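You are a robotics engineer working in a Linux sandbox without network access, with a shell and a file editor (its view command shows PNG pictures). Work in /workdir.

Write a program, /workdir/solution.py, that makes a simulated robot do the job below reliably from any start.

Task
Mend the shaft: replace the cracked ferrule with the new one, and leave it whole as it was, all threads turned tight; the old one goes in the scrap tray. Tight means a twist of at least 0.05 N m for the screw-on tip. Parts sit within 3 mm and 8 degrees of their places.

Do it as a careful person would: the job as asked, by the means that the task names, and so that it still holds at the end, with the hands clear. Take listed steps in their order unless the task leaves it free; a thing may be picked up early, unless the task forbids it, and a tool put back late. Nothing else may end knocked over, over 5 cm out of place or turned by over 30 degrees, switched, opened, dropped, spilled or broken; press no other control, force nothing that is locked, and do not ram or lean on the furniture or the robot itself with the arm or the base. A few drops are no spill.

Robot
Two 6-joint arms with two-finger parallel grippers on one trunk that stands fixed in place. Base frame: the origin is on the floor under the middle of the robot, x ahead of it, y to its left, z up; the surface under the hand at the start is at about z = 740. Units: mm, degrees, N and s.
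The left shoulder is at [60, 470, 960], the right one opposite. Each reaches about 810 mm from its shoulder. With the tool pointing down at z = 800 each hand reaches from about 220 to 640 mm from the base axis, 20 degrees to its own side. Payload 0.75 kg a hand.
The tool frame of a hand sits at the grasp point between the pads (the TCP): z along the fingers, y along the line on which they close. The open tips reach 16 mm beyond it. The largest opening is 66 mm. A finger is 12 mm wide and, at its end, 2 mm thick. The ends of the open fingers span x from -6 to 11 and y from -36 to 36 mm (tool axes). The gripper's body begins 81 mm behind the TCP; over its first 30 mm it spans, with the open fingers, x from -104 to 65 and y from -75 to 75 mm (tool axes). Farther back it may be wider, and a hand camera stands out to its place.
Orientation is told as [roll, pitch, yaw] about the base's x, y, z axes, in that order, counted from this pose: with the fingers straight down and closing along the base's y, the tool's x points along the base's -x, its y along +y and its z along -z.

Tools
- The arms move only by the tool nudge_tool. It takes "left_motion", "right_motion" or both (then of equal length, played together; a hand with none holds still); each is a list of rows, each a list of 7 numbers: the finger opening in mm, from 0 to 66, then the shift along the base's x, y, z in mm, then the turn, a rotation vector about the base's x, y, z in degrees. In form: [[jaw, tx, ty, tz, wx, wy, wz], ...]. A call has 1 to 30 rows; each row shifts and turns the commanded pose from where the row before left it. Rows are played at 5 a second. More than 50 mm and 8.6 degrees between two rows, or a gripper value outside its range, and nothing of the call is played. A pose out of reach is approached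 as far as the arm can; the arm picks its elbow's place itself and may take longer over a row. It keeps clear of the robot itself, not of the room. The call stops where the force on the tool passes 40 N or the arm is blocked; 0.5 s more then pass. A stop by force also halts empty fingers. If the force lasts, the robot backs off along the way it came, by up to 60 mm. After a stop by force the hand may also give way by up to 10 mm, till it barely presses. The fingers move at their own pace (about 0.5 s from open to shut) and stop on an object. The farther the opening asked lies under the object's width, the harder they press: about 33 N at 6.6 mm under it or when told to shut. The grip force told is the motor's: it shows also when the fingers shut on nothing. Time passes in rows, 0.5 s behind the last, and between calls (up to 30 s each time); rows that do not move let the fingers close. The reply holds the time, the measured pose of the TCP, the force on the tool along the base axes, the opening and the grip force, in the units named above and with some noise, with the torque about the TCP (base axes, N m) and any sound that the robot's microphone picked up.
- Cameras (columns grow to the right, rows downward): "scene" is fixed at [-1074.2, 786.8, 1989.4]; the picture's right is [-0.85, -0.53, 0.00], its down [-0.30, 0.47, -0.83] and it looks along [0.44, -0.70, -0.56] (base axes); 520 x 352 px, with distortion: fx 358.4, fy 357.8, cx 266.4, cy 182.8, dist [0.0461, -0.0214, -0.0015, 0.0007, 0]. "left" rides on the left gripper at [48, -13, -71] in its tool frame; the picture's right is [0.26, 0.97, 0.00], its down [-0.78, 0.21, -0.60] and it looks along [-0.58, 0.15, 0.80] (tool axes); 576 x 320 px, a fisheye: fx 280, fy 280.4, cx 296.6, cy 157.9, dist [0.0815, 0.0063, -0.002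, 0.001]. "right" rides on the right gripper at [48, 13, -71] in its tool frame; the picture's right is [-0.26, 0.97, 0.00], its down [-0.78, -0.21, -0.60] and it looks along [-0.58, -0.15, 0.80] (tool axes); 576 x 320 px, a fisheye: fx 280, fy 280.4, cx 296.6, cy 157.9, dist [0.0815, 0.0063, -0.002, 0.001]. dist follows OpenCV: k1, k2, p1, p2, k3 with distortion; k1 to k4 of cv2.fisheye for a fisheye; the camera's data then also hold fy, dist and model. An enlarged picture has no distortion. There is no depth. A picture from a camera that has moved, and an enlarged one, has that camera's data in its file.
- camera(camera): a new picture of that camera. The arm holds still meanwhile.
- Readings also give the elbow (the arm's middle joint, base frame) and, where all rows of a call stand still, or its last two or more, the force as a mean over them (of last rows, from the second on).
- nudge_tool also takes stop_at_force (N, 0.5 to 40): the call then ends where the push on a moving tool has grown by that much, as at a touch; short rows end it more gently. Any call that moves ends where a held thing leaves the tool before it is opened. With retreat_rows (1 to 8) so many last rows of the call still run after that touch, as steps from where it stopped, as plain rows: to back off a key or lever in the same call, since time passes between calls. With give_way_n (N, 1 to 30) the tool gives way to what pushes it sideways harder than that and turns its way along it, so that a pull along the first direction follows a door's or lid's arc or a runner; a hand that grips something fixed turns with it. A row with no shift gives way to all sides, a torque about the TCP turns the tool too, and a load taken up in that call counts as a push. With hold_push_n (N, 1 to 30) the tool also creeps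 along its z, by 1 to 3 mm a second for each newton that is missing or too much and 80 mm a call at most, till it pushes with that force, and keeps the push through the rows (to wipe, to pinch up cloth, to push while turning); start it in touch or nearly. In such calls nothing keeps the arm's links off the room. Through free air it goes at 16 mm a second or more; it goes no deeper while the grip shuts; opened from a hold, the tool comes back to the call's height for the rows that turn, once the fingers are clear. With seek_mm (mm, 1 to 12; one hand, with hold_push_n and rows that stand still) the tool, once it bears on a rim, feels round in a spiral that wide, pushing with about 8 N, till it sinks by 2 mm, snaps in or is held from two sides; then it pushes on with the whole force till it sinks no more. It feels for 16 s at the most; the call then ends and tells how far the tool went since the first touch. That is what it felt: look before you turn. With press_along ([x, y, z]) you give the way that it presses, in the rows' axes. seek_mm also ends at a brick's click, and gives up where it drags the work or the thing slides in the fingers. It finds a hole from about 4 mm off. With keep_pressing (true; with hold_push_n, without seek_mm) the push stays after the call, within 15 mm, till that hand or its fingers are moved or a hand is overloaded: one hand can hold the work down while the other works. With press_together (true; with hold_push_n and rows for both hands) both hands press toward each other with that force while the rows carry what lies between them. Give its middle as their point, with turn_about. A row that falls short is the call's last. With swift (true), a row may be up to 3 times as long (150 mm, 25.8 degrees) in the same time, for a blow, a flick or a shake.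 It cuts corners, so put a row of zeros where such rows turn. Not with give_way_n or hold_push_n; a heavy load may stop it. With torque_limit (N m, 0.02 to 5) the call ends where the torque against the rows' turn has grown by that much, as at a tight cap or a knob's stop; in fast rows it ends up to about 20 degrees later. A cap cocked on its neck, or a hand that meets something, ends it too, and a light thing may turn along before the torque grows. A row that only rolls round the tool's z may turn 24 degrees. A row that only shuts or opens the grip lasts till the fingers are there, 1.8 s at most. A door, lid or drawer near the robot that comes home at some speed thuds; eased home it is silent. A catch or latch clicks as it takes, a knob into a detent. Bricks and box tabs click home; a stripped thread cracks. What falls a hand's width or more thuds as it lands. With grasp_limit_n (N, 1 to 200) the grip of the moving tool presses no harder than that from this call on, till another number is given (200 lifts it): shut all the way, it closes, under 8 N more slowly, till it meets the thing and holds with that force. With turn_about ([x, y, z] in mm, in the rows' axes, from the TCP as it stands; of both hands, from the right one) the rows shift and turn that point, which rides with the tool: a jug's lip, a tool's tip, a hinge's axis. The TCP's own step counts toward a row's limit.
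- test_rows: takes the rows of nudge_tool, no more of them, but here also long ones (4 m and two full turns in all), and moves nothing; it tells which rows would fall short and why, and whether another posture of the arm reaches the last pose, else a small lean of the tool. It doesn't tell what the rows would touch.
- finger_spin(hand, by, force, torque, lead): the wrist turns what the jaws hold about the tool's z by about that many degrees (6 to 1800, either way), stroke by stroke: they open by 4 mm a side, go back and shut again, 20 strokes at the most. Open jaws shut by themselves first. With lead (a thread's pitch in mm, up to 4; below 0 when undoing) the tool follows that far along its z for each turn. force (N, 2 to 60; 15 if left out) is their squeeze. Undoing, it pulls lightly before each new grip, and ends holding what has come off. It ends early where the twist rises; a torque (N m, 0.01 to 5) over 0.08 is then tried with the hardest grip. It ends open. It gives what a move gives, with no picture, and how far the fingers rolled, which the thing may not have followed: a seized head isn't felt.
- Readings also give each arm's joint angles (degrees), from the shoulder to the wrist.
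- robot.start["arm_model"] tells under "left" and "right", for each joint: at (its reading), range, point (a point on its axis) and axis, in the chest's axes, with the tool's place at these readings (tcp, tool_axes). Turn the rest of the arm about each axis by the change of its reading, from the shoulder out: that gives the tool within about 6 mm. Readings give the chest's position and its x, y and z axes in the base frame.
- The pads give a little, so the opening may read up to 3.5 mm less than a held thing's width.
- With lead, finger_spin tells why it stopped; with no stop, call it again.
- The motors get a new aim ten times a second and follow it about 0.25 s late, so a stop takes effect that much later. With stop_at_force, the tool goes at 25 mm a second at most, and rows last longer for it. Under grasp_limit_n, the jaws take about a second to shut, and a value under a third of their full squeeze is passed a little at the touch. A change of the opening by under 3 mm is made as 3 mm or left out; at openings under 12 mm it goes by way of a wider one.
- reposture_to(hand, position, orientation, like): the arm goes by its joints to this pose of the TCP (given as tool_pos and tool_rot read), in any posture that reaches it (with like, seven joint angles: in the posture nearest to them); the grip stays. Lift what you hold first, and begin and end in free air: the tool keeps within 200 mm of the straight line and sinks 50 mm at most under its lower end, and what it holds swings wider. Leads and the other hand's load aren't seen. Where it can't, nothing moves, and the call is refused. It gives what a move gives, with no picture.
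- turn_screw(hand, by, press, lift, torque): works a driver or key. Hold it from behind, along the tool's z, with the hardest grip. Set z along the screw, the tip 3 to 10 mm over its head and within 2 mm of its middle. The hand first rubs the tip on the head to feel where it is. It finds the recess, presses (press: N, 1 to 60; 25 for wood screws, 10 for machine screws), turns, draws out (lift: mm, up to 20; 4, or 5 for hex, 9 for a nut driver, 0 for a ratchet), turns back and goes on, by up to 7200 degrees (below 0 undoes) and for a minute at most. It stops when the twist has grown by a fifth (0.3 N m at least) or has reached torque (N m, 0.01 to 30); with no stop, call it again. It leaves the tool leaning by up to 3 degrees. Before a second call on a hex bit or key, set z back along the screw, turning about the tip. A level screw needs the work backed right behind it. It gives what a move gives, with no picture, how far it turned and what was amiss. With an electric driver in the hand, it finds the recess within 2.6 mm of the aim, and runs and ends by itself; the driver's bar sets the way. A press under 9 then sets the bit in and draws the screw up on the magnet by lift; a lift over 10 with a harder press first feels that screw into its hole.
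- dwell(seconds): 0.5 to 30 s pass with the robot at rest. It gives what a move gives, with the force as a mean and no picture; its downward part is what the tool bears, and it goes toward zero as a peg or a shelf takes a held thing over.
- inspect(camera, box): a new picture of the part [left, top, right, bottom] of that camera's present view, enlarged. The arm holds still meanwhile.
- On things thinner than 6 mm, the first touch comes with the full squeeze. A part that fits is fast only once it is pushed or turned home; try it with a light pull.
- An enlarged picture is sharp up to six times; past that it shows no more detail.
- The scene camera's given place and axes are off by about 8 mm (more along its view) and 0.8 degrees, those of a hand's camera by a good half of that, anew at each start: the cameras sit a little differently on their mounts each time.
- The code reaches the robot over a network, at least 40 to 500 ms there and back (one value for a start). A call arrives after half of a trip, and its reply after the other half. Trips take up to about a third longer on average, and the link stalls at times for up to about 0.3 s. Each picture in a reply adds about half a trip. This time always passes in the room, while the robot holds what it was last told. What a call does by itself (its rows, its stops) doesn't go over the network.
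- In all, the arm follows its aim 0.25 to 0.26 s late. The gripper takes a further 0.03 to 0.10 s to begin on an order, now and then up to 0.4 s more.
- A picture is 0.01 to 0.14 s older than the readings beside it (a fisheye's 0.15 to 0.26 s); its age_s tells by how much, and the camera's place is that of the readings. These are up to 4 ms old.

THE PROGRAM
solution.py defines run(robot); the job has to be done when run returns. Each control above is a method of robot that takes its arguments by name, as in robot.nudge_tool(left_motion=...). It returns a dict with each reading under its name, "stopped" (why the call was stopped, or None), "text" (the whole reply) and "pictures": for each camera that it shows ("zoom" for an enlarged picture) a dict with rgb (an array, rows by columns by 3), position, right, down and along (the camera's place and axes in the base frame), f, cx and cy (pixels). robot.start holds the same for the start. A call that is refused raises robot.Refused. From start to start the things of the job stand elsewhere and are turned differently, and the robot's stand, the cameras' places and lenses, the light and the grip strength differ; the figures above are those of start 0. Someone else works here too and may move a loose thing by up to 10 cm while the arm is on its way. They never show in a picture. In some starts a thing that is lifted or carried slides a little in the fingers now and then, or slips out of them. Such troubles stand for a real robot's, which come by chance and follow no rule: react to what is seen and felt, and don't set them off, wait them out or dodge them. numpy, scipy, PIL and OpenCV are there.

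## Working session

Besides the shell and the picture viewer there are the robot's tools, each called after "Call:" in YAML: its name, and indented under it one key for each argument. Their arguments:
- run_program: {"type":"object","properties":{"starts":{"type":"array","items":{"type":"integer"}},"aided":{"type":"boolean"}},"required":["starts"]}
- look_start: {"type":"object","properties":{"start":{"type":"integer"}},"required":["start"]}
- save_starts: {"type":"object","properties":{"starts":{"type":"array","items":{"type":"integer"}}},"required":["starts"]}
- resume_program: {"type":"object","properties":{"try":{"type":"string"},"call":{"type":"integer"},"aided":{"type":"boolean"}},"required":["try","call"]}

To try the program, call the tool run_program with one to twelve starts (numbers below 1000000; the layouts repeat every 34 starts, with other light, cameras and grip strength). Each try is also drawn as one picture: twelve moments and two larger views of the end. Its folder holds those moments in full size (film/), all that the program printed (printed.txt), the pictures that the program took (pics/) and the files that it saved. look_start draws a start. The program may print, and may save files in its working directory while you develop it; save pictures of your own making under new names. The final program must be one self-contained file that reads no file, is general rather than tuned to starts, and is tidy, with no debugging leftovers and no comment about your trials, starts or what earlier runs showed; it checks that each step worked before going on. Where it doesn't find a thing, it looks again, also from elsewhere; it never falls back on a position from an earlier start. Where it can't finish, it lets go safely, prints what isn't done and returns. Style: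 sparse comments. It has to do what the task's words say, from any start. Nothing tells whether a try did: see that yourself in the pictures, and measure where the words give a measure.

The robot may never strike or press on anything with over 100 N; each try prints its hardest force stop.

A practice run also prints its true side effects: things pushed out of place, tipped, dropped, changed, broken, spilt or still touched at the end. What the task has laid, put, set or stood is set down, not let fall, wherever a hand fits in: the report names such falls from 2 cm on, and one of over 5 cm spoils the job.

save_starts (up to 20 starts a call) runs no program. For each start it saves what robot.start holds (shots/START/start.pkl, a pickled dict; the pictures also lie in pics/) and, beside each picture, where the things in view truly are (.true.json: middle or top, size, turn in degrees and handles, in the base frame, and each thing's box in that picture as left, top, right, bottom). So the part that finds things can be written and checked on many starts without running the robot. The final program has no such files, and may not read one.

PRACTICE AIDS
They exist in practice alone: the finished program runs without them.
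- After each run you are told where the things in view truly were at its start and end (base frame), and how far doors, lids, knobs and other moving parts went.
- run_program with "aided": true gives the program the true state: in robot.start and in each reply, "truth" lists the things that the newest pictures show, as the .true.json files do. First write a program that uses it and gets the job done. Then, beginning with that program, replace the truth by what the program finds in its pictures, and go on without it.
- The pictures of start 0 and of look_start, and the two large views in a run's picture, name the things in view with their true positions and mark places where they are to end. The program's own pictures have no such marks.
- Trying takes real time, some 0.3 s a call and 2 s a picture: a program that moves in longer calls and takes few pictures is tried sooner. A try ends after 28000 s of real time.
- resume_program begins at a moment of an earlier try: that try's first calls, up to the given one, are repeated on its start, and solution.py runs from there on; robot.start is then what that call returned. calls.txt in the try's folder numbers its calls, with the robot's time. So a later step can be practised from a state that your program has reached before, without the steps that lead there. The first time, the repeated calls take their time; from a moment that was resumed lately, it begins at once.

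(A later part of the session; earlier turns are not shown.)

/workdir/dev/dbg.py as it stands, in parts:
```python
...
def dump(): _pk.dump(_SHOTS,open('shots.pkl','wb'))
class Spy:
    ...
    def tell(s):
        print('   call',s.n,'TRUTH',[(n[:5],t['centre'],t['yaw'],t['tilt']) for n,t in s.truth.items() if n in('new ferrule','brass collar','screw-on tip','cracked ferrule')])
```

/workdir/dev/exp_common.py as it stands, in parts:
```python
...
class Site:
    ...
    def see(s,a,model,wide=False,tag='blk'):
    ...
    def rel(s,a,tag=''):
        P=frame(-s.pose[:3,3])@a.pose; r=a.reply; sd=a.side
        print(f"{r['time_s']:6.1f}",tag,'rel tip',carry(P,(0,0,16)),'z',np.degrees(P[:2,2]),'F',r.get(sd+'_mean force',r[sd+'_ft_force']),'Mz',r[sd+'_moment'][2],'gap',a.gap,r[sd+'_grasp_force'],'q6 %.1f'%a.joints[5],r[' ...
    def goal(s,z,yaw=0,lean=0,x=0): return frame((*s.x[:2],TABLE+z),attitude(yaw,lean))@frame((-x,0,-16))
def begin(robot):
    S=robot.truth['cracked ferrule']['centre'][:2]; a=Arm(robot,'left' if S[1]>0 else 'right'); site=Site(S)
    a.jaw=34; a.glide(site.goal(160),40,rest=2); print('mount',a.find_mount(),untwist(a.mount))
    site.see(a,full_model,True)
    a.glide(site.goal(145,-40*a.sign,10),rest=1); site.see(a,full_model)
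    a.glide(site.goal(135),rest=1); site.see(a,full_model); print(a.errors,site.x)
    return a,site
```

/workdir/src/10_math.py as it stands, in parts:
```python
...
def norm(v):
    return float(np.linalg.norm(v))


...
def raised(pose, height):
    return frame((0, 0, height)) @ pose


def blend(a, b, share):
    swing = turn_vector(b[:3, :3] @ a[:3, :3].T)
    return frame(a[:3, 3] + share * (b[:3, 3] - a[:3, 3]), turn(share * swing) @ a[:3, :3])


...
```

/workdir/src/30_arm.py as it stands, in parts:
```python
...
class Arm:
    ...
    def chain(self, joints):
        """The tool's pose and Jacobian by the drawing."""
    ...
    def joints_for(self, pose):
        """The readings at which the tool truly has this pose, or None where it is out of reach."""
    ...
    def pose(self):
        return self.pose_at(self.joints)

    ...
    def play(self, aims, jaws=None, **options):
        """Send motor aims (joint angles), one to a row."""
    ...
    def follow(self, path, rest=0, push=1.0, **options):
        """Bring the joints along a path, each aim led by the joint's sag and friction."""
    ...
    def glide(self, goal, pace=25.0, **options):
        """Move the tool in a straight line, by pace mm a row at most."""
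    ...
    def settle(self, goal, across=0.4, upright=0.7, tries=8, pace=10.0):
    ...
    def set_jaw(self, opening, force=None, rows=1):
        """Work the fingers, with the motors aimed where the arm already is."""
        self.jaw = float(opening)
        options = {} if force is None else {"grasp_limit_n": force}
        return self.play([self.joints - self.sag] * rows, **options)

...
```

```bash
cd /workdir && cat src/30_arm.py dev/dbg.py dev/exp_common.py dev/mk.sh dev/exp1.py; ls dev runs
```

```text
# ---------------------------------------------------------------- arms

LINKS = np.array([[0, 0, 0], [59.55, 0, 300], [0, 0, 200], [0, 0, 100], [0, 0, 104.7], [0, 0, 95.0]])
JOINT_LOW = np.array([-60, -60, 27, -120, 14, -170.0])
JOINT_HIGH = np.array([120, 67, 150, 120, 122, 170.0])


class Arm:
    """One arm: its calibration, its camera, and moves that allow for the joints' friction."""

    def __init__(self, robot, side):
        self.robot, self.side = robot, side
        self.sign = 1 if side == "left" else -1
        self.shoulder = np.array(robot.start["arm_model"][side]["point"][1]) + robot.start["chest position"]
        self.errors = np.zeros(9)
        self.sag = np.array([0.0, 0.1, 1.0, 0.0, -0.55, 0.0])
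        self.friction = np.array([0.12, 0.85, 0.52, 0.22, 0.33, 0.14])
        self.jaw = float(robot.start[side + "_finger_gap"])
        self.note(robot.start)
        self.command = self.chain(self.joints)[0]
        picture = robot.start["pictures"][side]
        self.lens = Shot(picture, self.joints, self.gap)
        axes = turn(turn_vector(self.command[:3, :3].T @ np.c_[picture["right"], picture["down"], picture["along"]]))
        self.mount = frame(carry(inverse(self.command), picture["position"]), axes)

    def chain(self, joints):
        """The tool's pose and Jacobian by the drawing."""
        axes, place, pivots, hinges = np.eye(3), self.shoulder, [], []
        for index, (angle, link) in enumerate(zip(joints, LINKS)):
            hinge = np.array([0.0, 1.0, 0.0]) if index in (1, 2, 4) else -self.sign * UP
            pivots.append(place)
            hinges.append(axes @ hinge)
            axes = axes @ turn(hinge * angle)
            place = place + axes @ link
        hinges = np.array(hinges)
        return frame(place, axes), np.vstack([np.radians(np.cross(hinges, place - pivots)).T, hinges.T])

    def pose_at(self, joints, errors=None):
        errors = self.errors if errors is None else errors
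        return frame(errors[6:]) @ self.chain(joints + errors[:6])[0]

    def joints_for(self, pose):
        """The readings at which the tool truly has this pose, or None where it is out of reach."""
        wrist = pose[:3, 3] - pose[:3, 2] * LINKS[4:, 2].sum() - self.shoulder - self.errors[6:]
        upper, fore, span = norm(LINKS[1]), LINKS[2:4, 2].sum(), norm(wrist)
        if not 150 < span < upper + fore:
            return None
        kink = np.degrees(np.arctan2(LINKS[1, 0], LINKS[1, 2]))
        lift = np.degrees(np.arccos((upper ** 2 + span ** 2 - fore ** 2) / (2 * upper * span)))
        shoulder = np.degrees(np.arctan2(norm(wrist[:2]), wrist[2])) - lift - kink
        elbow = np.degrees(np.arccos((span ** 2 - upper ** 2 - fore ** 2) / (2 * upper * fore))) + kink
        rest = (turn(UP * bearing(wrist)) @ turn((0, shoulder + elbow, 0))).T @ pose[:3, :3]
        joints = np.array([-self.sign * bearing(wrist), shoulder, elbow, -self.sign * bearing(rest[:, 2]),
                           tilt_of(rest), -self.sign * bearing(rest[2] * (-1, 1, 0))]) - self.errors[:6]
        return joints if ((joints > JOINT_LOW) & (joints < JOINT_HIGH)).all() else None

    @property
    def pose(self):
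        return self.pose_at(self.joints)

    def eye(self, shot=None):
        return self.pose_at(self.joints if shot is None else shot.joints) @ self.mount

    def note(self, reply):
        """Take in a reply; the tool's position sharpens the coarser joint readings."""
        joints = np.delete(np.array(reply[self.side + "_joint angles"], float), 2)
        pose, jacobian = self.chain(joints)
        slopes = jacobian[:3]
        miss = np.array(reply[self.side + "_tool_pos"]) - pose[:3, 3]
        self.joints = joints + slopes.T @ np.linalg.solve(slopes @ slopes.T + 2 * np.eye(3), miss)
        self.gap = float(reply[self.side + "_finger_gap"])
        self.reply = reply

    def play(self, aims, jaws=None, **options):
        """Send motor aims (joint angles), one to a row."""
        rows, poses, last = [], [], self.command
        for index, aim in enumerate(aims):
            goal = self.chain(aim)[0]
            shift, swing = goal[:3, 3] - last[:3, 3], turn_vector(goal[:3, :3] @ last[:3, :3].T)
            count = int(max(norm(shift) / 49, norm(swing) / 8.5)) + 1
            jaw = self.jaw if jaws is None else jaws[index]
            rows += [[float(v) for v in (jaw, *shift / count, *swing / count)]] * count
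            poses += [blend(last, goal, (k + 1) / count) for k in range(count)]
            last = goal
        for first in range(0, len(rows), 30):
            batch = rows[first:first + 30]
            self.note(self.robot.nudge_tool(**{self.side + "_motion": batch}, **options))
            self.jaw = batch[-1][0]
            self.command = poses[first + len(batch) - 1]
            if self.reply["stopped"]:
                return False
        self.aim = aims[-1]
        return True

    def follow(self, path, rest=0, push=1.0, **options):
        """Bring the joints along a path, each aim led by the joint's sag and friction."""
        start = self.joints
        steps = np.diff([start] + path, axis=0)
        leads = np.tanh(steps * len(path) / 0.03) * push
        aims = [joints - self.sag + self.friction * lead for joints, lead in zip([start] + path, [leads[0], *leads])]
        done = self.play(aims + aims[-1:] * rest, **options)
        if done:
            moved = (self.joints - start) * np.sign(steps[-1]) > 0.06
            moved |= abs(steps[-1]) > 0.3
            self.sag += 0.4 * moved * np.clip(self.joints - self.aim + self.friction * np.sign(steps[-1]) - self.sag, -0.6, 0.6)
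        return done

    def glide(self, goal, pace=25.0, **options):
        """Move the tool in a straight line, by pace mm a row at most."""
        start = self.pose
        swing = norm(turn_vector(goal[:3, :3] @ start[:3, :3].T))
        count = int(max(norm(goal[:3, 3] - start[:3, 3]) / pace, swing / 7.0)) + 1
        path = [self.joints_for(blend(start, goal, (k + 1) / count)) for k in range(count)]
        if path[-1] is None:
            raise Trouble("a place is out of the %s arm's reach" % self.side)
        return self.follow([joints for joints in path if joints is not None], **options)

    def miss(self, goal):
        tip = (0, 0, FINGERTIP)
        return carry(goal, tip) - carry(self.pose, tip)

    def settle(self, goal, across=0.4, upright=0.7, tries=8, pace=10.0):
        for _ in range(tries):
            miss = self.miss(goal)
            swing = norm(turn_vector(goal[:3, :3] @ self.pose[:3, :3].T))
            if norm(miss[:2]) < across and abs(miss[2]) < upright and swing < 1.0:
                return True
            self.glide(goal, pace, rest=1)
        return False

    def set_jaw(self, opening, force=None, rows=1):
        """Work the fingers, with the motors aimed where the arm already is."""
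        self.jaw = float(opening)
        options = {} if force is None else {"grasp_limit_n": force}
        return self.play([self.joints - self.sag] * rows, **options)

    def _shot(self, picture):
        shot = Shot(picture, self.joints, self.gap)
        for side in (-1, 1):
            shot.cover(carry(inverse(self.mount), finger_hull(self.gap, side)), 4)
        return shot

    def look(self):
        return self._shot(self.robot.camera(camera=self.side)["pictures"][self.side])

    def zoom(self, points, margin=8):
        """An enlarged picture that holds these points (base frame)."""
        pixels = np.clip(self.lens.project(carry(inverse(self.eye()), points)), 0, self.lens.size)
        low, high = pixels.min(0), pixels.max(0)
        half = float(np.clip((high - low).max() / 2 + margin, 46, self.lens.size[1] / 2))
        middle = np.clip((low + high) / 2, half, self.lens.size - half)
        box = [int(v) for v in (*(middle - half), *(middle + half))]
        return self._shot(self.robot.inspect(camera=self.side, box=box)["pictures"]["zoom"])

    def find_mount(self):
        """Place the camera on the hand by the outline of the fingers."""
        edges = finger_edges(self.gap)
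        shot = self.zoom(carry(self.pose, edges[:, :3]), 16)
        shot.clear[:] = 1
        given = inverse(self.mount)
        guesses = [frame(unit(given[:3, 3]) * depth) @ given for depth in range(-18, 19, 3)]
        fits = [fit_edges(shot, lambda eye: edges, frame(guess[:3, 3], given[:3, :3]), [9, 9, 9, 0.2, 0.2, 0.3],
                          (24, 14, 8, 4, 2), given)
                for guess in search_edges(shot, lambda eye: edges, guesses, 150, keep=3)]
        pose, support = max(fits, key=lambda fit: fit[1])
        if support > 0.7:
            self.mount = inverse(pose)
        return support > 0.7


# ---- development hooks
import pickle as _pk
np.set_printoptions(precision=2,suppress=True,linewidth=200)
_N=[0]; _SHOTS=[]
def draw(shot,items,tag):
    im=np.ascontiguousarray(shot.rgb[...,::-1]).astype(np.uint8)
    for (model,pose),c in zip(items,[(0,0,255),(0,255,255),(255,0,255)]):
        _,px,_=on_picture(shot,model,pose)
        for u in px[shot.shows(px)]: cv2.circle(im,tuple(int(v) for v in u*16),14,c,-1,16,4)
    _N[0]+=1; cv2.imwrite('v%03d_%s.jpg'%(_N[0],tag),im)
def state(a,tag=''):
    r=a.reply; s=a.side
    print(f"{r['time_s']:6.1f} {s[0]} {tag} tip",carry(a.pose,(0,0,16)),'z',np.degrees(a.pose[:2,2]),'F',r.get(s+'_mean force',r[s+'_ft_force']),'Mz',r[s+'_moment'][2],'gap',a.gap,r[s+'_grasp_force'],r['stopped'] or '',extra(r))
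def extra(r):
    return ' | '.join(l for l in r['text'].split('\n') if not l.startswith(('left_','right_','chest','time_s','left joints','right joints')))
_os=Arm._shot
def _shot(self,picture):
    _SHOTS.append(dict(picture={k:v for k,v in picture.items()},joints=self.joints,gap=self.gap,side=self.side,mount=self.mount,errors=self.errors.copy(),t=self.reply['time_s']))
    return _os(self,picture)
Arm._shot=_shot
def dump(): _pk.dump(_SHOTS,open('shots.pkl','wb'))
class Spy:
    def __init__(s,r): s._r=r; s.start=r.start; s.Refused=r.Refused; s.truth={t['name']:t for t in r.start.get('truth',[])}; s.n=0
    def __getattr__(s,k):
        f=getattr(s._r,k)
        def g(**kw):
            r=f(**kw); s.n+=1
            for t in r.get('truth') or []: s.truth[t['name']]=t
            return r
        return g
    def tell(s):
        print('   call',s.n,'TRUTH',[(n[:5],t['centre'],t['yaw'],t['tilt']) for n,t in s.truth.items() if n in('new ferrule','brass collar','screw-on tip','cracked ferrule')])
def full_model(eye):
    t=bearing(eye)
    return np.vstack([block_edges(eye,120),flanks(eye,6.5,81,118,16),arc((0,0,118.2),6.5,t+180,90,30)]+[arc((0,0,h),6.5,t,65,14) for h in(80,100,108,114.65)])
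def bare_model(eye): return block_edges(eye,120)
class Site:
    def __init__(s,xy): s.x=np.array([*xy,0.]); s.obs=[]
    @property
    def pose(s): return frame((*s.x[:2],TABLE),turn(UP*s.x[2]))
    def add(s,a,shot,T):
        s.obs.append((shot.joints,T)); s.obs=s.obs[:4]+s.obs[4:][-5:]
        top=frame((0,0,110))
        def res(v):
            B=frame((*v[9:11],TABLE),turn(UP*v[11]))@top
            o=[untwist(inverse(B)@a.pose_at(q,v[:9])@a.mount@T@top)*[3,3,2,5,5,5] for q,T in s.obs]; o[-1]=o[-1]*[4,4,3,1,1,1]
            return np.r_[np.ravel(o),v[:9]/[.5,1.2,1.2,2,2,2,2,2,4]]
        v=least_squares(res,np.r_[a.errors,s.x],max_nfev=6).x; a.errors=v[:9]; s.x=v[9:]
    def see(s,a,model,wide=False,tag='blk'):
        pts=carry(s.pose,[(x,y,25) for x in(-20,20) for y in(-33,33)]+[(x,y,122) for x in(-7,7) for y in(-7,7)])
        shot=a.zoom(pts,25 if wide else 4); G=inverse(a.eye())@s.pose
        if wide:
            gs=[frame(unit(G[:3,3])*d)@G@twist([0,0,25,rx,ry,rz])@frame((0,0,-25)) for d in(-8,8) for rx in(-3,0,3) for ry in(-3,0,3) for rz in(-4,0,4)]
            T,sup=max([fit_edges(shot,model,g,[15,15,15,5,5,5],(16,12,8,5,3,2)) for g in search_edges(shot,model,gs,130,keep=4,shrink=4)],key=lambda f:f[1])
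        else:
            T,sup=max([fit_edges(shot,model,g,[4,4,4,1,1,1],anchor=G) for g in [G]+search_edges(shot,model,[G],40)],key=lambda f:f[1])
        print('   see',round(sup,2),'innov',untwist(inverse(G@frame((0,0,110)))@T@frame((0,0,110))))
        draw(shot,[(model,T)],tag)
        if sup>.6: s.add(a,shot,T)
        return shot
    def rel(s,a,tag=''):
        P=frame(-s.pose[:3,3])@a.pose; r=a.reply; sd=a.side
        print(f"{r['time_s']:6.1f}",tag,'rel tip',carry(P,(0,0,16)),'z',np.degrees(P[:2,2]),'F',r.get(sd+'_mean force',r[sd+'_ft_force']),'Mz',r[sd+'_moment'][2],'gap',a.gap,r[sd+'_grasp_force'],'q6 %.1f'%a.joints[5],r['stopped'] or '',extra(r))
    def goal(s,z,yaw=0,lean=0,x=0): return frame((*s.x[:2],TABLE+z),attitude(yaw,lean))@frame((-x,0,-16))
def begin(robot):
    S=robot.truth['cracked ferrule']['centre'][:2]; a=Arm(robot,'left' if S[1]>0 else 'right'); site=Site(S)
    a.jaw=34; a.glide(site.goal(160),40,rest=2); print('mount',a.find_mount(),untwist(a.mount))
    site.see(a,full_model,True)
    a.glide(site.goal(145,-40*a.sign,10),rest=1); site.see(a,full_model)
    a.glide(site.goal(135),rest=1); site.see(a,full_model); print(a.errors,site.x)
    return a,site
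#!/bin/bash
cd /workdir; cat src/[1-3]*.py dev/dbg.py dev/exp_common.py $1 > solution.py; python3 -m py_compile solution.py
def run(robot):
    robot=Spy(robot)
    try:
        a,site=begin(robot)
        for z in(122,109.5):
            for i in range(6):
                a.glide(site.goal(z),6,rest=1); site.rel(a,'settle')
            site.see(a,full_model); print(a.sag)
        a.settle(site.goal(109.5)); site.rel(a,'at')
        a.set_jaw(20); site.rel(a,'jaw'); site.see(a,full_model)
        a.set_jaw(0,15); site.rel(a,'shut'); site.see(a,full_model); robot.tell()
        for i in range(3):
            a.note(robot.finger_spin(hand=a.side,by=-360,force=25,lead=-1.0)); site.rel(a,'spun'); site.see(a,bare_model); robot.tell()
    finally: dump()
dev:
base.py
dbg.py
exp1.py
exp2.py
exp_common.py
ffit.py
geo.py
geo2.py
grid.py
kfit.py
kin.py
mk.sh
mont.py
mounts.pkl
plot.py
poses.pkl
tile.py
tools_list.py

runs:
002_start1
004_start0
005_start6
006_start7
006_start9
007_start6
008_start6
009_start6
010_start6
011_start5
```

```bash
cd /workdir && cat dev/tools_list.py dev/tile.py dev/mont.py; python3 dev/tools_list.py; cat dev/exp2.py; tail -60 runs/011_start5/printed.txt
```

```text
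import pickle,json,glob
for s in range(34):
    th={}
    for f in glob.glob(f'shots/{s}/pics/*.true.json'):
        for t in json.load(open(f))['things']: th[t['name']]=t
    d=pickle.load(open(f'shots/{s}/start.pkl','rb'))
    print(s,d['left_tool_pos'],d['right_tool_pos'], d['pictures']['scene']['position'])
    for n,t in sorted(th.items()):
        if n in('scrap','brass collar','screw-on tip'):continue
        print('    ',n,t.get('centre',t.get('top')),t.get('size'),t.get('yaw'))
import cv2,numpy as np,sys,os
# tile.py out cols size files...   (hand pictures are turned upright)
out=sys.argv[1]; cols=int(sys.argv[2]); S=int(sys.argv[3]); ims=[]
for f in sys.argv[4:]:
    im=cv2.imread(f)
    if 'scene' not in f and 'film' not in f: im=im[::-1,::-1]
    k=S/im.shape[1]; im=cv2.resize(im,None,fx=k,fy=k,interpolation=cv2.INTER_AREA if k<1 else cv2.INTER_CUBIC)
    cv2.putText(im,os.path.basename(f)[:-4],(4,16),0,0.5,(0,255,255),1); ims.append(im)
rows=[]
for i in range(0,len(ims),cols):
    g=ims[i:i+cols]; H=max(a.shape[0] for a in g); r=np.zeros((H,S*cols,3),np.uint8)
    for j,a in enumerate(g): r[:a.shape[0],j*S:j*S+a.shape[1]]=a[:,:S]
    rows.append(r)
cv2.imwrite(out,np.vstack(rows))
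import pickle,cv2,numpy as np,sys
ss=[int(a) for a in sys.argv[1:]]
rows=[]
for s in ss:
    d=pickle.load(open(f'shots/{s}/start.pkl','rb'))['pictures']
    r=np.hstack([d['scene']['rgb'][:320],d['left']['rgb'][::-1,::-1],d['right']['rgb'][::-1,::-1]]).copy()
    cv2.putText(r,str(s),(5,25),0,0.8,(255,0,0),2)
    rows.append(r)
cv2.imwrite('view/m.png',np.vstack(rows)[...,::-1])
0 [327.8, 130.7, 1008.2] [277.6, -79.6, 1049.0] [-1074.2   786.8  1989.4]
     cracked ferrule [428.0, 5.0, 830.0] [13.0, 13.0, 20.0] -90.0
     ferrule leaflet [628.0, 43.0, 873.0] [420.0, 193.0, 265.0] -85.0
     green tip tin [388.0, 400.0, 749.0] [45.0, 45.0, 19.0] -90.0
     new ferrule [288.0, 162.0, 759.0] [13.0, 13.0, 20.0] 49.0
     scrap tray [363.0, -125.0, 752.0] [110.0, 90.0, 24.0] -48.0
     tip parts board [322.0, 110.0, 747.0] [140.0, 130.0, 15.0] -99.0
1 [306.0, 177.6, 1098.2] [282.3, -58.4, 1053.4] [  -9.3  859.  1542.5]
     cracked ferrule [428.0, 55.0, 830.0] [13.0, 13.0, 20.0] -90.0
     new ferrule [336.0, 122.0, 759.0] [13.0, 13.0, 20.0] -77.0
     scrap tray [412.0, -65.0, 752.0] [110.0, 90.0, 24.0] 5.0
     tip parts board [316.0, 186.0, 747.0] [140.0, 130.0, 15.0] -64.0
2 [337.2, 103.0, 1008.4] [295.9, -192.9, 1088.7] [ -696.7 -1953.5  2191.9]
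     card box right back ear [439.0, 452.0, 741.0] None None
     card box right front ear [261.0, 452.0, 741.0] None None
     card box right side [351.0, 452.0, 741.0] None None
     cracked ferrule [378.0, -45.0, 830.0] [13.0, 13.0, 20.0] -90.0
     ferrule leaflet [610.0, -53.0, 873.0] [420.0, 193.0, 265.0] -83.0
     green tip tin [338.0, 350.0, 749.0] [45.0, 45.0, 19.0] -90.0
     new ferrule [455.0, 48.0, 750.0] [13.0, 13.0, 20.0] -82.0
     scrap tray [328.0, -203.0, 752.0] [110.0, 90.0, 24.0] -116.0
     tip parts board [261.0, 88.0, 747.0] [140.0, 130.0, 15.0] -73.0
3 [311.3, 167.3, 1098.4] [339.2, -95.1, 1043.3] [ -593.6 -1945.6  2193.7]
     cracked ferrule [428.0, 5.0, 830.0] [13.0, 13.0, 20.0] -90.0
     ferrule leaflet [727.0, -15.0, 873.0] [420.0, 193.0, 265.0] -85.0
     green tip tin [388.0, 400.0, 749.0] [45.0, 45.0, 19.0] -90.0
     new ferrule [479.0, 174.0, 759.0] [13.0, 13.0, 20.0] 56.0
     scrap tray [342.0, -86.0, 752.0] [110.0, 90.0, 24.0] -87.0
     tip parts board [497.0, 112.0, 747.0] [140.0, 130.0, 15.0] -128.0
4 [338.1, 99.7, 1008.1] [374.7, -182.8, 1008.9] [-810.9  419.4 2071.2]
     cracked ferrule [378.0, 5.0, 830.0] [13.0, 13.0, 20.0] -90.0
     ferrule leaflet [587.0, 81.0, 873.0] [420.0, 193.0, 265.0] -77.0
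     green tip tin [338.0, 400.0, 749.0] [45.0, 45.0, 19.0] -90.0
     new ferrule [297.0, 28.0, 750.0] [13.0, 13.0, 20.0] 16.0
     scrap tray [345.0, -117.0, 752.0] [110.0, 90.0, 24.0] -84.0
     tip parts board [306.0, 140.0, 747.0] [140.0, 130.0, 15.0] -77.0
5 [373.9, 185.1, 1009.2] [330.4, -121.6, 1008.5] [-674.8  692.7 1803. ]
     cracked ferrule [428.0, 55.0, 830.0] [13.0, 13.0, 20.0] -90.0
     ferrule leaflet [673.0, 125.0, 873.0] [420.0, 193.0, 265.0] -74.0
     green tip tin [388.0, 450.0, 749.0] [45.0, 45.0, 19.0] -90.0
     new ferrule [367.0, 18.0, 750.0] [13.0, 13.0, 20.0] 20.0
     scrap tray [322.0, -84.0, 752.0] [110.0, 90.0, 24.0] -64.0
     tip parts board [303.0, 197.0, 747.0] [140.0, 130.0, 15.0] -104.0
6 [364.9, 203.1, 1009.2] [277.9, -77.6, 1076.3] [ 378.9  921.4 1323.5]
     cracked ferrule [428.0, 105.0, 830.0] [13.0, 13.0, 20.0] -90.0
     ferrule leaflet [687.0, 118.0, 873.0] [420.0, 193.0, 265.0] -106.0
     green tip tin [388.0, 500.0, 749.0] [45.0, 45.0, 19.0] -90.0
     new ferrule [374.0, 100.0, 750.0] [13.0, 13.0, 20.0] 44.0
     scrap tray [343.0, -21.0, 752.0] [110.0, 90.0, 24.0] -83.0
     tip parts board [354.0, 242.0, 747.0] [140.0, 130.0, 15.0] -90.0
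7 [281.3, 215.2, 1136.0] [285.4, -46.2, 1070.1] [-116.9  919.2 1791. ]
     cracked ferrule [428.0, 155.0, 830.0] [13.0, 13.0, 20.0] -90.0
     scrap tray [483.0, -3.0, 752.0] [110.0, 90.0, 24.0] -108.0
     tip parts board [462.0, 321.0, 747.0] [140.0, 130.0, 15.0] -77.0
8 [287.1, 23.8, 1036.6] [318.9, -270.3, 1131.5] [-1489.6   790.8  2246.5]
     card box right front ear [311.0, 352.0, 741.0] None None
     cracked ferrule [428.0, -145.0, 830.0] [13.0, 13.0, 20.0] -90.0
     ferrule leaflet [615.0, -63.0, 873.0] [420.0, 193.0, 265.0] -82.0
     green tip tin [388.0, 250.0, 749.0] [45.0, 45.0, 19.0] -90.0
     new ferrule [429.0, 61.0, 759.0] [13.0, 13.0, 20.0] -36.0
     scrap tray [312.0, -167.0, 752.0] [110.0, 90.0, 24.0] -110.0
     tip parts board [378.0, 17.0, 747.0] [140.0, 130.0, 15.0] -83.0
9 [347.0, 60.2, 1006.9] [338.1, -246.1, 1087.6] [-636.2  412.8 1989.9]
     card box right back ear [439.0, 402.0, 741.0] None None
     card box right front ear [261.0, 402.0, 741.0] None None
     card box right side [351.0, 402.0, 741.0] None None
     cracked ferrule [378.0, -95.0, 830.0] [13.0, 13.0, 20.0] -90.0
     ferrule leaflet [595.0, -114.0, 873.0] [420.0, 193.0, 265.0] -96.0
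     green tip tin [338.0, 300.0, 749.0] [45.0, 45.0, 19.0] -90.0
     new ferrule [441.0, -89.0, 750.0] [13.0, 13.0, 20.0] 10.0
     scrap tray [391.0, -253.0, 752.0] [110.0, 90.0, 24.0] -105.0
     tip parts board [270.0, -24.0, 747.0] [140.0, 130.0, 15.0] -119.0
10 [352.6, 224.5, 1075.4] [273.0, -92.6, 1076.0] [-872.2  574.1 1973.6]
     cracked ferrule [428.0, 55.0, 830.0] [13.0, 13.0, 20.0] -90.0
     green tip tin [388.0, 450.0, 749.0] [45.0, 45.0, 19.0] -90.0
     scrap tray [314.0, -74.0, 752.0] [110.0, 90.0, 24.0] -66.0
     tip parts board [328.0, 223.0, 747.0] [140.0, 130.0, 15.0] -69.0
11 [262.2, 122.7, 1092.5] [270.2, -102.4, 1076.9] [ -498.8 -2118.5  2092.8]
     cracked ferrule [378.0, -45.0, 830.0] [13.0, 13.0, 20.0] -90.0
     ferrule leaflet [629.0, -39.0, 873.0] [420.0, 193.0, 265.0] -88.0
     green tip tin [338.0, 350.0, 749.0] [45.0, 45.0, 19.0] -90.0
     new ferrule [397.0, 203.0, 746.0] [13.0, 13.0, 20.0] 90.0
     scrap tray [362.0, -182.0, 752.0] [110.0, 90.0, 24.0] 112.0
     tip parts board [376.0, 113.0, 747.0] [140.0, 130.0, 15.0] -90.0
12 [369.4, 193.5, 1029.7] [335.4, -108.2, 1007.5] [-734.6  483.  2019.5]
     cracked ferrule [378.0, 55.0, 830.0] [13.0, 13.0, 20.0] -90.0
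     ferrule leaflet [651.0, 35.0, 873.0] [420.0, 193.0, 265.0] -86.0
     green tip tin [338.0, 450.0, 749.0] [45.0, 45.0, 19.0] -90.0
     new ferrule [451.0, 127.0, 750.0] [13.0, 13.0, 20.0] -81.0
     scrap tray [366.0, -100.0, 752.0] [110.0, 90.0, 24.0] -70.0
     tip parts board [335.0, 190.0, 747.0] [140.0, 130.0, 15.0] -64.0
13 [259.3, 128.4, 1098.9] [326.2, -133.9, 1009.0] [-694.1  854.7 1615. ]
     cracked ferrule [428.0, 55.0, 830.0] [13.0, 13.0, 20.0] -90.0
     scrap tray [332.0, -86.0, 752.0] [110.0, 90.0, 24.0] -62.0
     tip parts board [412.0, 233.0, 747.0] [140.0, 130.0, 15.0] -121.0
14 [332.4, 118.5, 1008.8] [366.8, -198.8, 1036.5] [-247.4  372.6 2244.5]
     card box right front ear [311.0, 452.0, 741.0] None None
     card box right side [401.0, 452.0, 741.0] None None
     cracked ferrule [428.0, -45.0, 830.0] [13.0, 13.0, 20.0] -90.0
     ferrule leaflet [600.0, 81.0, 873.0] [420.0, 193.0, 265.0] -92.0
     green tip tin [388.0, 350.0, 749.0] [45.0, 45.0, 19.0] -90.0
     new ferrule [308.0, 164.0, 759.0] [13.0, 13.0, 20.0] 66.0
     scrap tray [345.0, -153.0, 752.0] [110.0, 90.0, 24.0] -121.0
     tip parts board [315.0, 111.0, 747.0] [140.0, 130.0, 15.0] -62.0
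15 [327.8, 130.9, 1008.3] [263.6, -117.9, 1080.2] [ -111.7 -2452.6  1547.2]
     card box right front ear [311.0, 452.0, 741.0] None None
     card box right side [401.0, 452.0, 741.0] None None
     cracked ferrule [428.0, -45.0, 830.0] [13.0, 13.0, 20.0] -90.0
     ferrule leaflet [662.0, 4.0, 873.0] [420.0, 193.0, 265.0] -77.0
     green tip tin [388.0, 350.0, 749.0] [45.0, 45.0, 19.0] -90.0
     new ferrule [478.0, 92.0, 750.0] [13.0, 13.0, 20.0] -179.0
     scrap tray [339.0, -176.0, 752.0] [110.0, 90.0, 24.0] -68.0
     tip parts board [327.0, 70.0, 747.0] [140.0, 130.0, 15.0] -118.0
16 [291.6, 200.4, 1099.8] [286.5, -38.2, 1074.7] [-828.   376.3 2154.7]
     cracked ferrule [428.0, 105.0, 830.0] [13.0, 13.0, 20.0] -90.0
     new ferrule [293.0, 125.0, 750.0] [13.0, 13.0, 20.0] 37.0
     scrap tray [449.0, 9.0, 752.0] [110.0, 90.0, 24.0] 0.0
     tip parts board [326.0, 282.0, 747.0] [140.0, 130.0, 15.0] -100.0
17 [329.4, 125.7, 1008.8] [304.4, -179.0, 1080.7] [-907.3  759.1 1388.3]
     card box right front ear [311.0, 452.0, 741.0] None None
     card box right side [401.0, 452.0, 741.0] None None
     ferrule leaflet [622.0, 27.0, 873.0] [420.0, 193.0, 265.0] -98.0
     green tip tin [388.0, 350.0, 749.0] [45.0, 45.0, 19.0] -90.0
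     new ferrule [337.0, 195.0, 750.0] [13.0, 13.0, 20.0] 20.0
     scrap tray [314.0, -171.0, 752.0] [110.0, 90.0, 24.0] -72.0
     tip parts board [347.0, 114.0, 747.0] [140.0, 130.0, 15.0] -80.0
18 [325.4, 136.4, 1008.8] [365.5, -200.9, 1009.0] [-1210.7   574.1  2121.9]
     card box right back ear [489.0, 452.0, 741.0] None None
     card box right front ear [311.0, 452.0, 741.0] None None
     card box right side [401.0, 452.0, 741.0] None None
     cracked ferrule [428.0, -45.0, 830.0] [13.0, 13.0, 20.0] -90.0
     ferrule leaflet [663.0, 10.0, 873.0] [420.0, 193.0, 265.0] -80.0
     green tip tin [388.0, 350.0, 749.0] [45.0, 45.0, 19.0] -90.0
     new ferrule [500.0, 16.0, 750.0] [13.0, 13.0, 20.0] -72.0
     scrap tray [348.0, -92.0, 752.0] [110.0, 90.0, 24.0] 7.0
     tip parts board [334.0, 98.0, 747.0] [140.0, 130.0, 15.0] -85.0
19 [352.9, 274.9, 1100.6] [284.0, -50.5, 1076.8] [-754.4  903.6 2158.8]
     cracked ferrule [478.0, 105.0, 830.0] [13.0, 13.0, 20.0] -90.0
     green tip tin [438.0, 500.0, 749.0] [45.0, 45.0, 19.0] -90.0
     new ferrule [306.0, 59.0, 750.0] [13.0, 13.0, 20.0] -54.0
     scrap tray [559.0, 50.0, 752.0] [110.0, 90.0, 24.0] -93.0
     tip parts board [443.0, 244.0, 747.0] [140.0, 130.0, 15.0] -80.0
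20 [394.1, 287.3, 1044.6] [283.4, -56.1, 1079.0] [ 366.4 1003.6 1227. ]
     card box right back ear [489.0, 602.0, 741.0] None None
     card box right front ear [311.0, 602.0, 741.0] None None
     card box right side [402.0, 602.0, 741.0] None None
     cracked ferrule [428.0, 105.0, 830.0] [13.0, 13.0, 20.0] -90.0
     ferrule leaflet [655.0, 201.0, 873.0] [420.0, 193.0, 265.0] -107.0
     green tip tin [388.0, 500.0, 749.0] [45.0, 45.0, 19.0] -90.0
     new ferrule [334.0, 198.0, 759.0] [13.0, 13.0, 20.0] 53.0
     scrap tray [374.0, -47.0, 752.0] [110.0, 90.0, 24.0] -117.0
     tip parts board [344.0, 243.0, 747.0] [140.0, 130.0, 15.0] -75.0
21 [367.6, 197.8, 1033.2] [271.2, -99.3, 1074.9] [ -485.1 -2001.   2159. ]
     card box right back ear [439.0, 502.0, 741.0] None None
     card box right front ear [261.0, 502.0, 741.0] None None
     card box right side [352.0, 502.0, 741.0] None None
     cracked ferrule [378.0, 5.0, 830.0] [13.0, 13.0, 20.0] -90.0
     ferrule leaflet [643.0, 32.0, 873.0] [420.0, 193.0, 265.0] -79.0
     green tip tin [338.0, 400.0, 749.0] [45.0, 45.0, 19.0] -90.0
     new ferrule [369.0, 180.0, 759.0] [13.0, 13.0, 20.0] -143.0
     scrap tray [390.0, -142.0, 752.0] [110.0, 90.0, 24.0] -77.0
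     tip parts board [384.0, 189.0, 747.0] [140.0, 130.0, 15.0] -124.0
22 [362.2, 206.9, 1009.1] [326.0, -132.4, 1008.1] [-905.6  551.9 1799.7]
     card box right front ear [311.0, 552.0, 741.0] None None
     card box right side [401.0, 552.0, 741.0] None None
     cracked ferrule [428.0, 55.0, 830.0] [13.0, 13.0, 20.0] -90.0
     ferrule leaflet [689.0, 53.0, 873.0] [420.0, 193.0, 265.0] -83.0
     green tip tin [388.0, 450.0, 749.0] [45.0, 45.0, 19.0] -90.0
     new ferrule [415.0, 148.0, 750.0] [13.0, 13.0, 20.0] -94.0
     scrap tray [442.0, -118.0, 752.0] [110.0, 90.0, 24.0] -82.0
     tip parts board [304.0, 76.0, 747.0] [140.0, 130.0, 15.0] -105.0
23 [287.2, 28.5, 1047.5] [371.1, -397.7, 1042.6] [-599.7  707.  1485.1]
     cracked ferrule [378.0, -95.0, 830.0] [13.0, 13.0, 20.0] -90.0
     ferrule leaflet [658.0, -36.0, 873.0] [420.0, 193.0, 265.0] -71.0
     green tip tin [338.0, 300.0, 749.0] [45.0, 45.0, 19.0] -90.0
     new ferrule [326.0, -56.0, 750.0] [13.0, 13.0, 20.0] -94.0
     scrap tray [356.0, -256.0, 752.0] [110.0, 90.0, 24.0] -64.0
     tip parts board [362.0, 86.0, 747.0] [140.0, 130.0, 15.0] -74.0
     tip press leaflet [698.0, -603.0, 1253.0] [420.0, 193.0, 265.0] -90.0
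24 [305.5, 179.0, 1094.0] [272.7, -93.0, 1055.2] [ -654.8 -2136.8  1899.6]
     green tip tin [388.0, 450.0, 749.0] [45.0, 45.0, 19.0] -90.0
     new ferrule [528.0, 169.0, 750.0] [13.0, 13.0, 20.0] -154.0
     scrap tray [381.0, -97.0, 752.0] [110.0, 90.0, 24.0] -64.0
     tip parts board [328.0, 222.0, 747.0] [140.0, 130.0, 15.0] -77.0
25 [286.9, 28.9, 1046.1] [387.6, -316.6, 1097.2] [-473.8  266.9 2112.8]
     card box right front ear [311.0, 352.0, 741.0] None None
     cracked ferrule [428.0, -145.0, 830.0] [13.0, 13.0, 20.0] -90.0
     ferrule leaflet [604.0, -155.0, 873.0] [420.0, 193.0, 265.0] -90.0
     green tip tin [388.0, 250.0, 749.0] [45.0, 45.0, 19.0] -90.0
     new ferrule [471.0, -124.0, 750.0] [13.0, 13.0, 20.0] -74.0
     scrap tray [323.0, -208.0, 752.0] [110.0, 90.0, 24.0] -102.0
     tip parts board [399.0, 28.0, 747.0] [140.0, 130.0, 15.0] -112.0
26 [314.2, 161.2, 1091.3] [275.6, -84.5, 1051.1] [-521.5  546.3 2137.8]
     green tip tin [388.0, 450.0, 749.0] [45.0, 45.0, 19.0] -90.0
     new ferrule [354.0, 98.0, 759.0] [13.0, 13.0, 20.0] 163.0
     scrap tray [387.0, -84.0, 752.0] [110.0, 90.0, 24.0] -61.0
     tip parts board [292.0, 112.0, 747.0] [140.0, 130.0, 15.0] -93.0
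27 [362.0, 207.9, 1040.2] [338.4, -99.3, 1030.4] [-893.2  663.3 1783.2]
     cracked ferrule [478.0, 105.0, 830.0] [13.0, 13.0, 20.0] -90.0
     ferrule leaflet [686.0, 132.0, 873.0] [420.0, 193.0, 265.0] -95.0
     green tip tin [438.0, 500.0, 749.0] [45.0, 45.0, 19.0] -90.0
     new ferrule [333.0, 34.0, 750.0] [13.0, 13.0, 20.0] 7.0
     scrap tray [473.0, -62.0, 752.0] [110.0, 90.0, 24.0] -95.0
     tip parts board [450.0, 289.0, 747.0] [140.0, 130.0, 15.0] -51.0
28 [376.3, 179.6, 1008.7] [330.7, -123.3, 1032.0] [ -502.2 -1985.8  2132.2]
     cracked ferrule [428.0, 55.0, 830.0] [13.0, 13.0, 20.0] -90.0
     ferrule leaflet [699.0, 81.0, 873.0] [420.0, 193.0, 265.0] -83.0
     green tip tin [388.0, 450.0, 749.0] [45.0, 45.0, 19.0] -90.0
     new ferrule [516.0, 213.0, 750.0] [13.0, 13.0, 20.0] -177.0
     scrap tray [469.0, -88.0, 752.0] [110.0, 90.0, 24.0] -88.0
     tip parts board [339.0, 232.0, 747.0] [140.0, 130.0, 15.0] -90.0
29 [335.3, 109.4, 1008.1] [274.2, -90.5, 1078.1] [ -558.  -1890.5  2219.3]
     cracked ferrule [428.0, 55.0, 830.0] [13.0, 13.0, 20.0] -90.0
     ferrule leaflet [706.0, 95.0, 873.0] [420.0, 193.0, 265.0] -89.0
     green tip tin [388.0, 450.0, 749.0] [45.0, 45.0, 19.0] -90.0
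     new ferrule [488.0, -33.0, 750.0] [13.0, 13.0, 20.0] -68.0
     scrap tray [316.0, -68.0, 752.0] [110.0, 90.0, 24.0] -114.0
     tip parts board [348.0, 152.0, 747.0] [140.0, 130.0, 15.0] -124.0
30 [332.9, 117.7, 1008.8] [314.7, -159.6, 1049.2] [-458.5  590.1 1970.7]
     card box right front ear [311.0, 452.0, 741.0] None None
     card box right side [401.0, 452.0, 741.0] None None
     ferrule leaflet [698.0, -35.0, 873.0] [420.0, 193.0, 265.0] -104.0
     green tip tin [388.0, 350.0, 749.0] [45.0, 45.0, 19.0] -90.0
     new ferrule [320.0, 65.0, 747.0] [13.0, 13.0, 20.0] -97.0
     scrap tray [360.0, -119.0, 752.0] [110.0, 90.0, 24.0] 27.0
     tip parts board [423.0, 134.0, 747.0] [140.0, 130.0, 15.0] -101.0
31 [372.5, 188.4, 1008.5] [279.2, -72.1, 1079.8] [-1459.8   516.   2008.9]
     ferrule leaflet [662.0, 95.0, 873.0] [420.0, 193.0, 265.0] -91.0
     green tip tin [438.0, 500.0, 749.0] [45.0, 45.0, 19.0] -90.0
     new ferrule [475.0, -5.0, 750.0] [13.0, 13.0, 20.0] -95.0
     scrap tray [353.0, 11.0, 752.0] [110.0, 90.0, 24.0] -77.0
     tip parts board [416.0, 242.0, 747.0] [140.0, 130.0, 15.0] -64.0
32 [326.0, 135.8, 1039.8] [318.4, -152.2, 1031.1] [ -497.  -1930.8  2259.4]
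     card box right front ear [311.0, 452.0, 741.0] None None
     card box right side [401.0, 452.0, 741.0] None None
     cracked ferrule [428.0, -45.0, 830.0] [13.0, 13.0, 20.0] -90.0
     ferrule leaflet [621.0, 22.0, 873.0] [420.0, 193.0, 265.0] -88.0
     green tip tin [388.0, 350.0, 749.0] [45.0, 45.0, 19.0] -90.0
     new ferrule [365.0, 84.0, 759.0] [13.0, 13.0, 20.0] -58.0
     scrap tray [311.0, -143.0, 752.0] [110.0, 90.0, 24.0] 90.0
     tip parts board [381.0, 135.0, 747.0] [140.0, 130.0, 15.0] -94.0
33 [332.9, 117.6, 1008.5] [304.1, -180.5, 1115.2] [-1084.6   771.3  1931.2]
     card box right front ear [311.0, 452.0, 741.0] None None
     card box right side [401.0, 452.0, 741.0] None None
     cracked ferrule [428.0, -45.0, 830.0] [13.0, 13.0, 20.0] -90.0
     ferrule leaflet [701.0, -12.0, 873.0] [420.0, 193.0, 265.0] -83.0
     green tip tin [388.0, 350.0, 749.0] [45.0, 45.0, 19.0] -90.0
     new ferrule [432.0, 77.0, 759.0] [13.0, 13.0, 20.0] -54.0
     scrap tray [338.0, -47.0, 752.0] [110.0, 90.0, 24.0] -165.0
     tip parts board [388.0, 127.0, 747.0] [140.0, 130.0, 15.0] -96.0
def run(robot):
    robot=Spy(robot); a=Arm(robot,'left'); site=Site([428,55]); L=[]
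    a.friction=np.array([.15,.72,.2,.03,.03,.08]); a.sag=np.array([0,.25,.85,-.08,-.5,0])
    rng=np.random.default_rng(1); f=lambda m:'(%4.1f %4.1f %4.1f)'%tuple(m)
    a.glide(site.goal(140,-48,15),40,rest=2)
    for mode in range(3):
      for i in range(5):
        g=frame(rng.normal(size=3)*4)@site.goal(140,-48,15)
        a.glide(g,6,rest=1); out=[f(a.miss(g))]
        for k in range(5):
            if mode==0: a.glide(g,6,rest=1)
            elif mode==1:
                J=a.chain(a.joints)[1][:3,2:5]; d=np.zeros(6); d[2:5]=np.linalg.solve(J,a.miss(g)); aim=a.aim+d
                if k==0: aim[:2]=(a.joints-a.sag)[:2]
                a.play([aim,aim])
            else:
                J=a.chain(a.joints)[1]; d=np.linalg.solve(J,np.r_[a.miss(g),0,0,0]); a.play([a.aim+d]*2)
            out.append(f(a.miss(g)))
        print(mode,*out)
      print(a.sag)
    for pace in(.5,2):
        a.glide(site.goal(150,-48,15),10); g=site.goal(146,-48,15); a.glide(g,2); out=[]
        for k in range(8):
            g=raised(g,-2.5); a.glide(g,pace); out.append(f(a.miss(g)))
        print(pace,*out)
0 ( 0.1  0.2 -0.9) ( 0.6  1.6 -1.3) ( 0.6  1.7 -1.5) ( 0.8  1.7 -1.9) (-0.3  0.5 -1.8) (-1.2 -0.2 -1.7)
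0 (-0.7 -0.2  2.5) (-0.6  0.9  2.2) (-0.5  0.4  0.8) (-0.2  0.1  0.7) (-0.7 -0.4  0.2) ( 0.3  0.3 -0.1)
0 (-0.7 -1.2  0.1) ( 0.7  0.2  0.2) (-0.3  0.4  0.2) (-0.6  0.1  0.3) ( 1.0  0.1  0.8) ( 1.1 -0.4  0.8)
0 ( 0.8  0.3  0.4) (-0.4 -0.2  0.2) ( 0.7  1.0  0.1) (-0.2  0.3 -0.6) ( 0.4 -1.0  0.2) ( 0.6  1.1 -0.0)
0 ( 0.3  0.5  0.3) (-1.2 -0.4 -0.1) ( 0.5  0.8  0.5) (-0.1  0.2  0.3) (-0.7 -0.1  0.3) (-0.4  0.0  0.4)
[-0.25  0.61  0.06  1.04  0.06 -1.03]
1 ( 0.4 -1.9  0.5) (-0.2 -0.6 -0.1) (-0.4 -0.4 -0.3) ( 0.7  0.9 -0.8) (-1.3  1.1 -1.4) (-1.4  0.8 -1.5)
1 ( 2.0 -0.4  2.7) ( 0.4 -1.5  1.6) (-0.2 -0.9  0.0) (-0.3 -0.7 -0.3) (-0.7  1.6 -1.5) (-0.8  1.7 -0.5)
1 (-2.2  0.5  1.0) ( 1.4 -1.5  1.9) ( 1.2 -1.1  0.6) ( 0.9 -0.6 -0.2) (-0.7  1.7 -0.8) (-0.1 -0.0 -0.3)
1 ( 1.0  0.0 -1.9) (-1.2  2.7 -2.3) (-1.2  1.6 -1.7) ( 0.2 -0.8  0.0) ( 0.4 -0.8  0.2) (-0.1 -0.9  0.0)
1 ( 0.5  0.5  0.8) ( 0.2  0.6 -0.8) ( 0.0  0.7 -1.1) ( 0.0  0.7 -1.2) (-1.1 -0.4  0.3) (-0.0 -0.2  1.0)
[-0.21  0.51  0.27  0.99  0.04 -0.81]
2 (-0.9 -1.5 -0.6) (-0.9 -1.5  1.0) (-0.9  0.1 -0.4) (-0.4  0.6 -0.4) (-0.2  0.9 -0.2) ( 0.0  0.8  0.1)
2 (-1.2  1.5  0.8) ( 0.8 -0.6  1.6) ( 0.9 -0.8  1.3) ( 0.1 -0.5 -1.8) ( 0.0 -0.4 -2.2) (-0.6  0.2 -2.6)
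2 ( 1.2 -0.2 -0.8) ( 1.4 -0.5  1.3) ( 1.4 -0.4  2.9) (-1.1  1.0 -0.6) (-1.1  1.0 -0.3) ( 1.0 -1.3  4.1)
2 (-1.0 -1.0  2.6) (-1.2 -0.9  0.7) ( 1.3  0.1  0.5) ( 1.3  0.1  0.1) ( 0.3  0.2 -2.1) (-0.3  0.0 -2.5)
2 ( 0.0 -0.5 -0.4) (-0.2 -0.3 -0.6) (-0.2 -0.3 -0.8) (-0.6  0.1 -1.1) (-0.3 -0.2 -0.3) (-0.2 -0.2 -0.4)
[-0.24  0.66  0.12  0.83  0.15 -0.52]
0.5 ( 0.5 -1.0  1.5) (-0.2  0.7 -1.4) (-0.1  0.2 -1.8) ( 1.6  1.2 -0.3) (-1.5 -1.2 -0.8) ( 1.1  2.1 -1.7) ( 0.8 -0.4 -0.1) ( 2.3  0.1 -0.2)
2 ( 0.4 -0.1 -0.8) ( 0.9 -0.2 -2.0) ( 0.2  0.4 -3.0) (-0.1  0.7 -2.7) ( 0.4  0.3 -2.1) ( 0.2  0.4 -1.1) (-0.3  1.0 -1.9) ( 0.1  0.5 -1.1)
```

View /workdir/start0/pics/000_left.png

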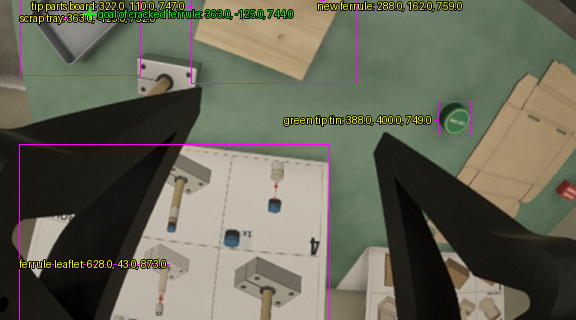

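```bash
cd /workdir && python3 - <<'E'
s=open('src/30_arm.py').read()
s=s.replace('''JOINT_HIGH = np.array([120, 67, 150, 120, 122, 170.0])
''','''JOINT_HIGH = np.array([120, 67, 150, 120, 122, 170.0])
SAG = np.array([0.0, 0.25, 0.85, 0.0, -0.5, 0.0])
FRICTION = np.array([0.15, 0.72, 0.2, 0.03, 0.03, 0.08])
''')
s=s.replace('''        self.sag = np.array([0.0, 0.1, 1.0, 0.0, -0.55, 0.0])
        self.friction = np.array([0.12, 0.85, 0.52, 0.22, 0.33, 0.14])
''','')
a=s.index('    def follow('); b=s.index('    def glide(')
s=s[:a]+'''    def follow(self, path, rest=1, free=True, **options):
        """Bring the joints along a path, each aim led by the joint's sag and friction."""
        start = self.joints
        leads = FRICTION * np.tanh(np.diff([start] + path, axis=0) * len(path) / 0.03)
        aims = [joints - SAG + lead for joints, lead in zip([start] + path, [leads[0], *leads])]
        done = self.play(aims + aims[-1:] * rest, **options)
        if free:
            implied = self.chain(self.joints - SAG + leads[-1] * done)[0]
            far = norm(implied[:3, 3] - self.command[:3, 3]) > 3 or abs(path[-1] - start).max() > 5
            self.command = blend(self.command, implied, 0.9 if far else 0.4)
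        return done

'''+s[b:]
s=s.replace('self.glide(goal, pace, rest=1)','self.glide(goal, pace)').replace('self.joints - self.sag','self.joints - SAG')
open('src/30_arm.py','w').write(s)
E
cat > dev/exp3.py <<'E'
def roll(a,base,q6,dz0,dz1,**o):
    n=int(abs(q6-a.joints[5])/8.3)+1; aims=[]
    for k,(q,dz) in enumerate(zip(np.linspace(a.joints[5],q6,n+1)[1:],np.linspace(dz0,dz1,n))):
        j=a.joints_for(raised(base,dz)); j[5]=q; aims.append(j-SAG)
    a.play(aims,**o)
def run(robot):
    robot=Spy(robot)
    try:
        a,site=begin(robot)
        q6=a.joints_for(site.goal(110))[5]; yaw=-(-120-q6)*a.sign*-1
        for yaw in np.arange(-180,180,2.):
            j=a.joints_for(site.goal(110,yaw))
            if j is not None and abs(j[5]+118*a.sign)<1.1: break
        print('yaw',yaw,q6)
        a.jaw=22
        roll(a,a.pose,-118*a.sign,0,0)
        a.glide(site.goal(125,yaw)); site.see(a,full_model)
        for i in range(12):
            a.settle(site.goal(110.5+i*.5,yaw),.7,1,4); site.rel(a,'at')
            a.set_jaw(0,20); site.rel(a,'shut')
            base=a.pose
            roll(a,base,118*a.sign,0,.6); site.rel(a,'rolled'); site.see(a,bare_model); robot.tell()
            z0=a.pose[2,3]
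            a.glide(raised(a.pose,3),2,free=False,rest=3); site.rel(a,'pulled')
            if a.pose[2,3]-z0>1.8:
                a.glide(raised(a.pose,4),2,free=False,rest=3); site.rel(a,'pulled2'); site.see(a,bare_model); robot.tell()
                if a.pose[2,3]-z0>4: break
            a.set_jaw(22); site.rel(a,'open')
            roll(a,a.pose,-118*a.sign,0,0); site.rel(a,'back')
        a.glide(raised(a.pose,12),2,free=False); site.rel(a,'up'); site.see(a,bare_model); robot.tell()
        a.glide(raised(a.pose,12),2); site.rel(a,'up'); site.see(a,bare_model); robot.tell()
    finally: dump()
E
dev/mk.sh dev/exp3.py
```

```text
(no output)
```

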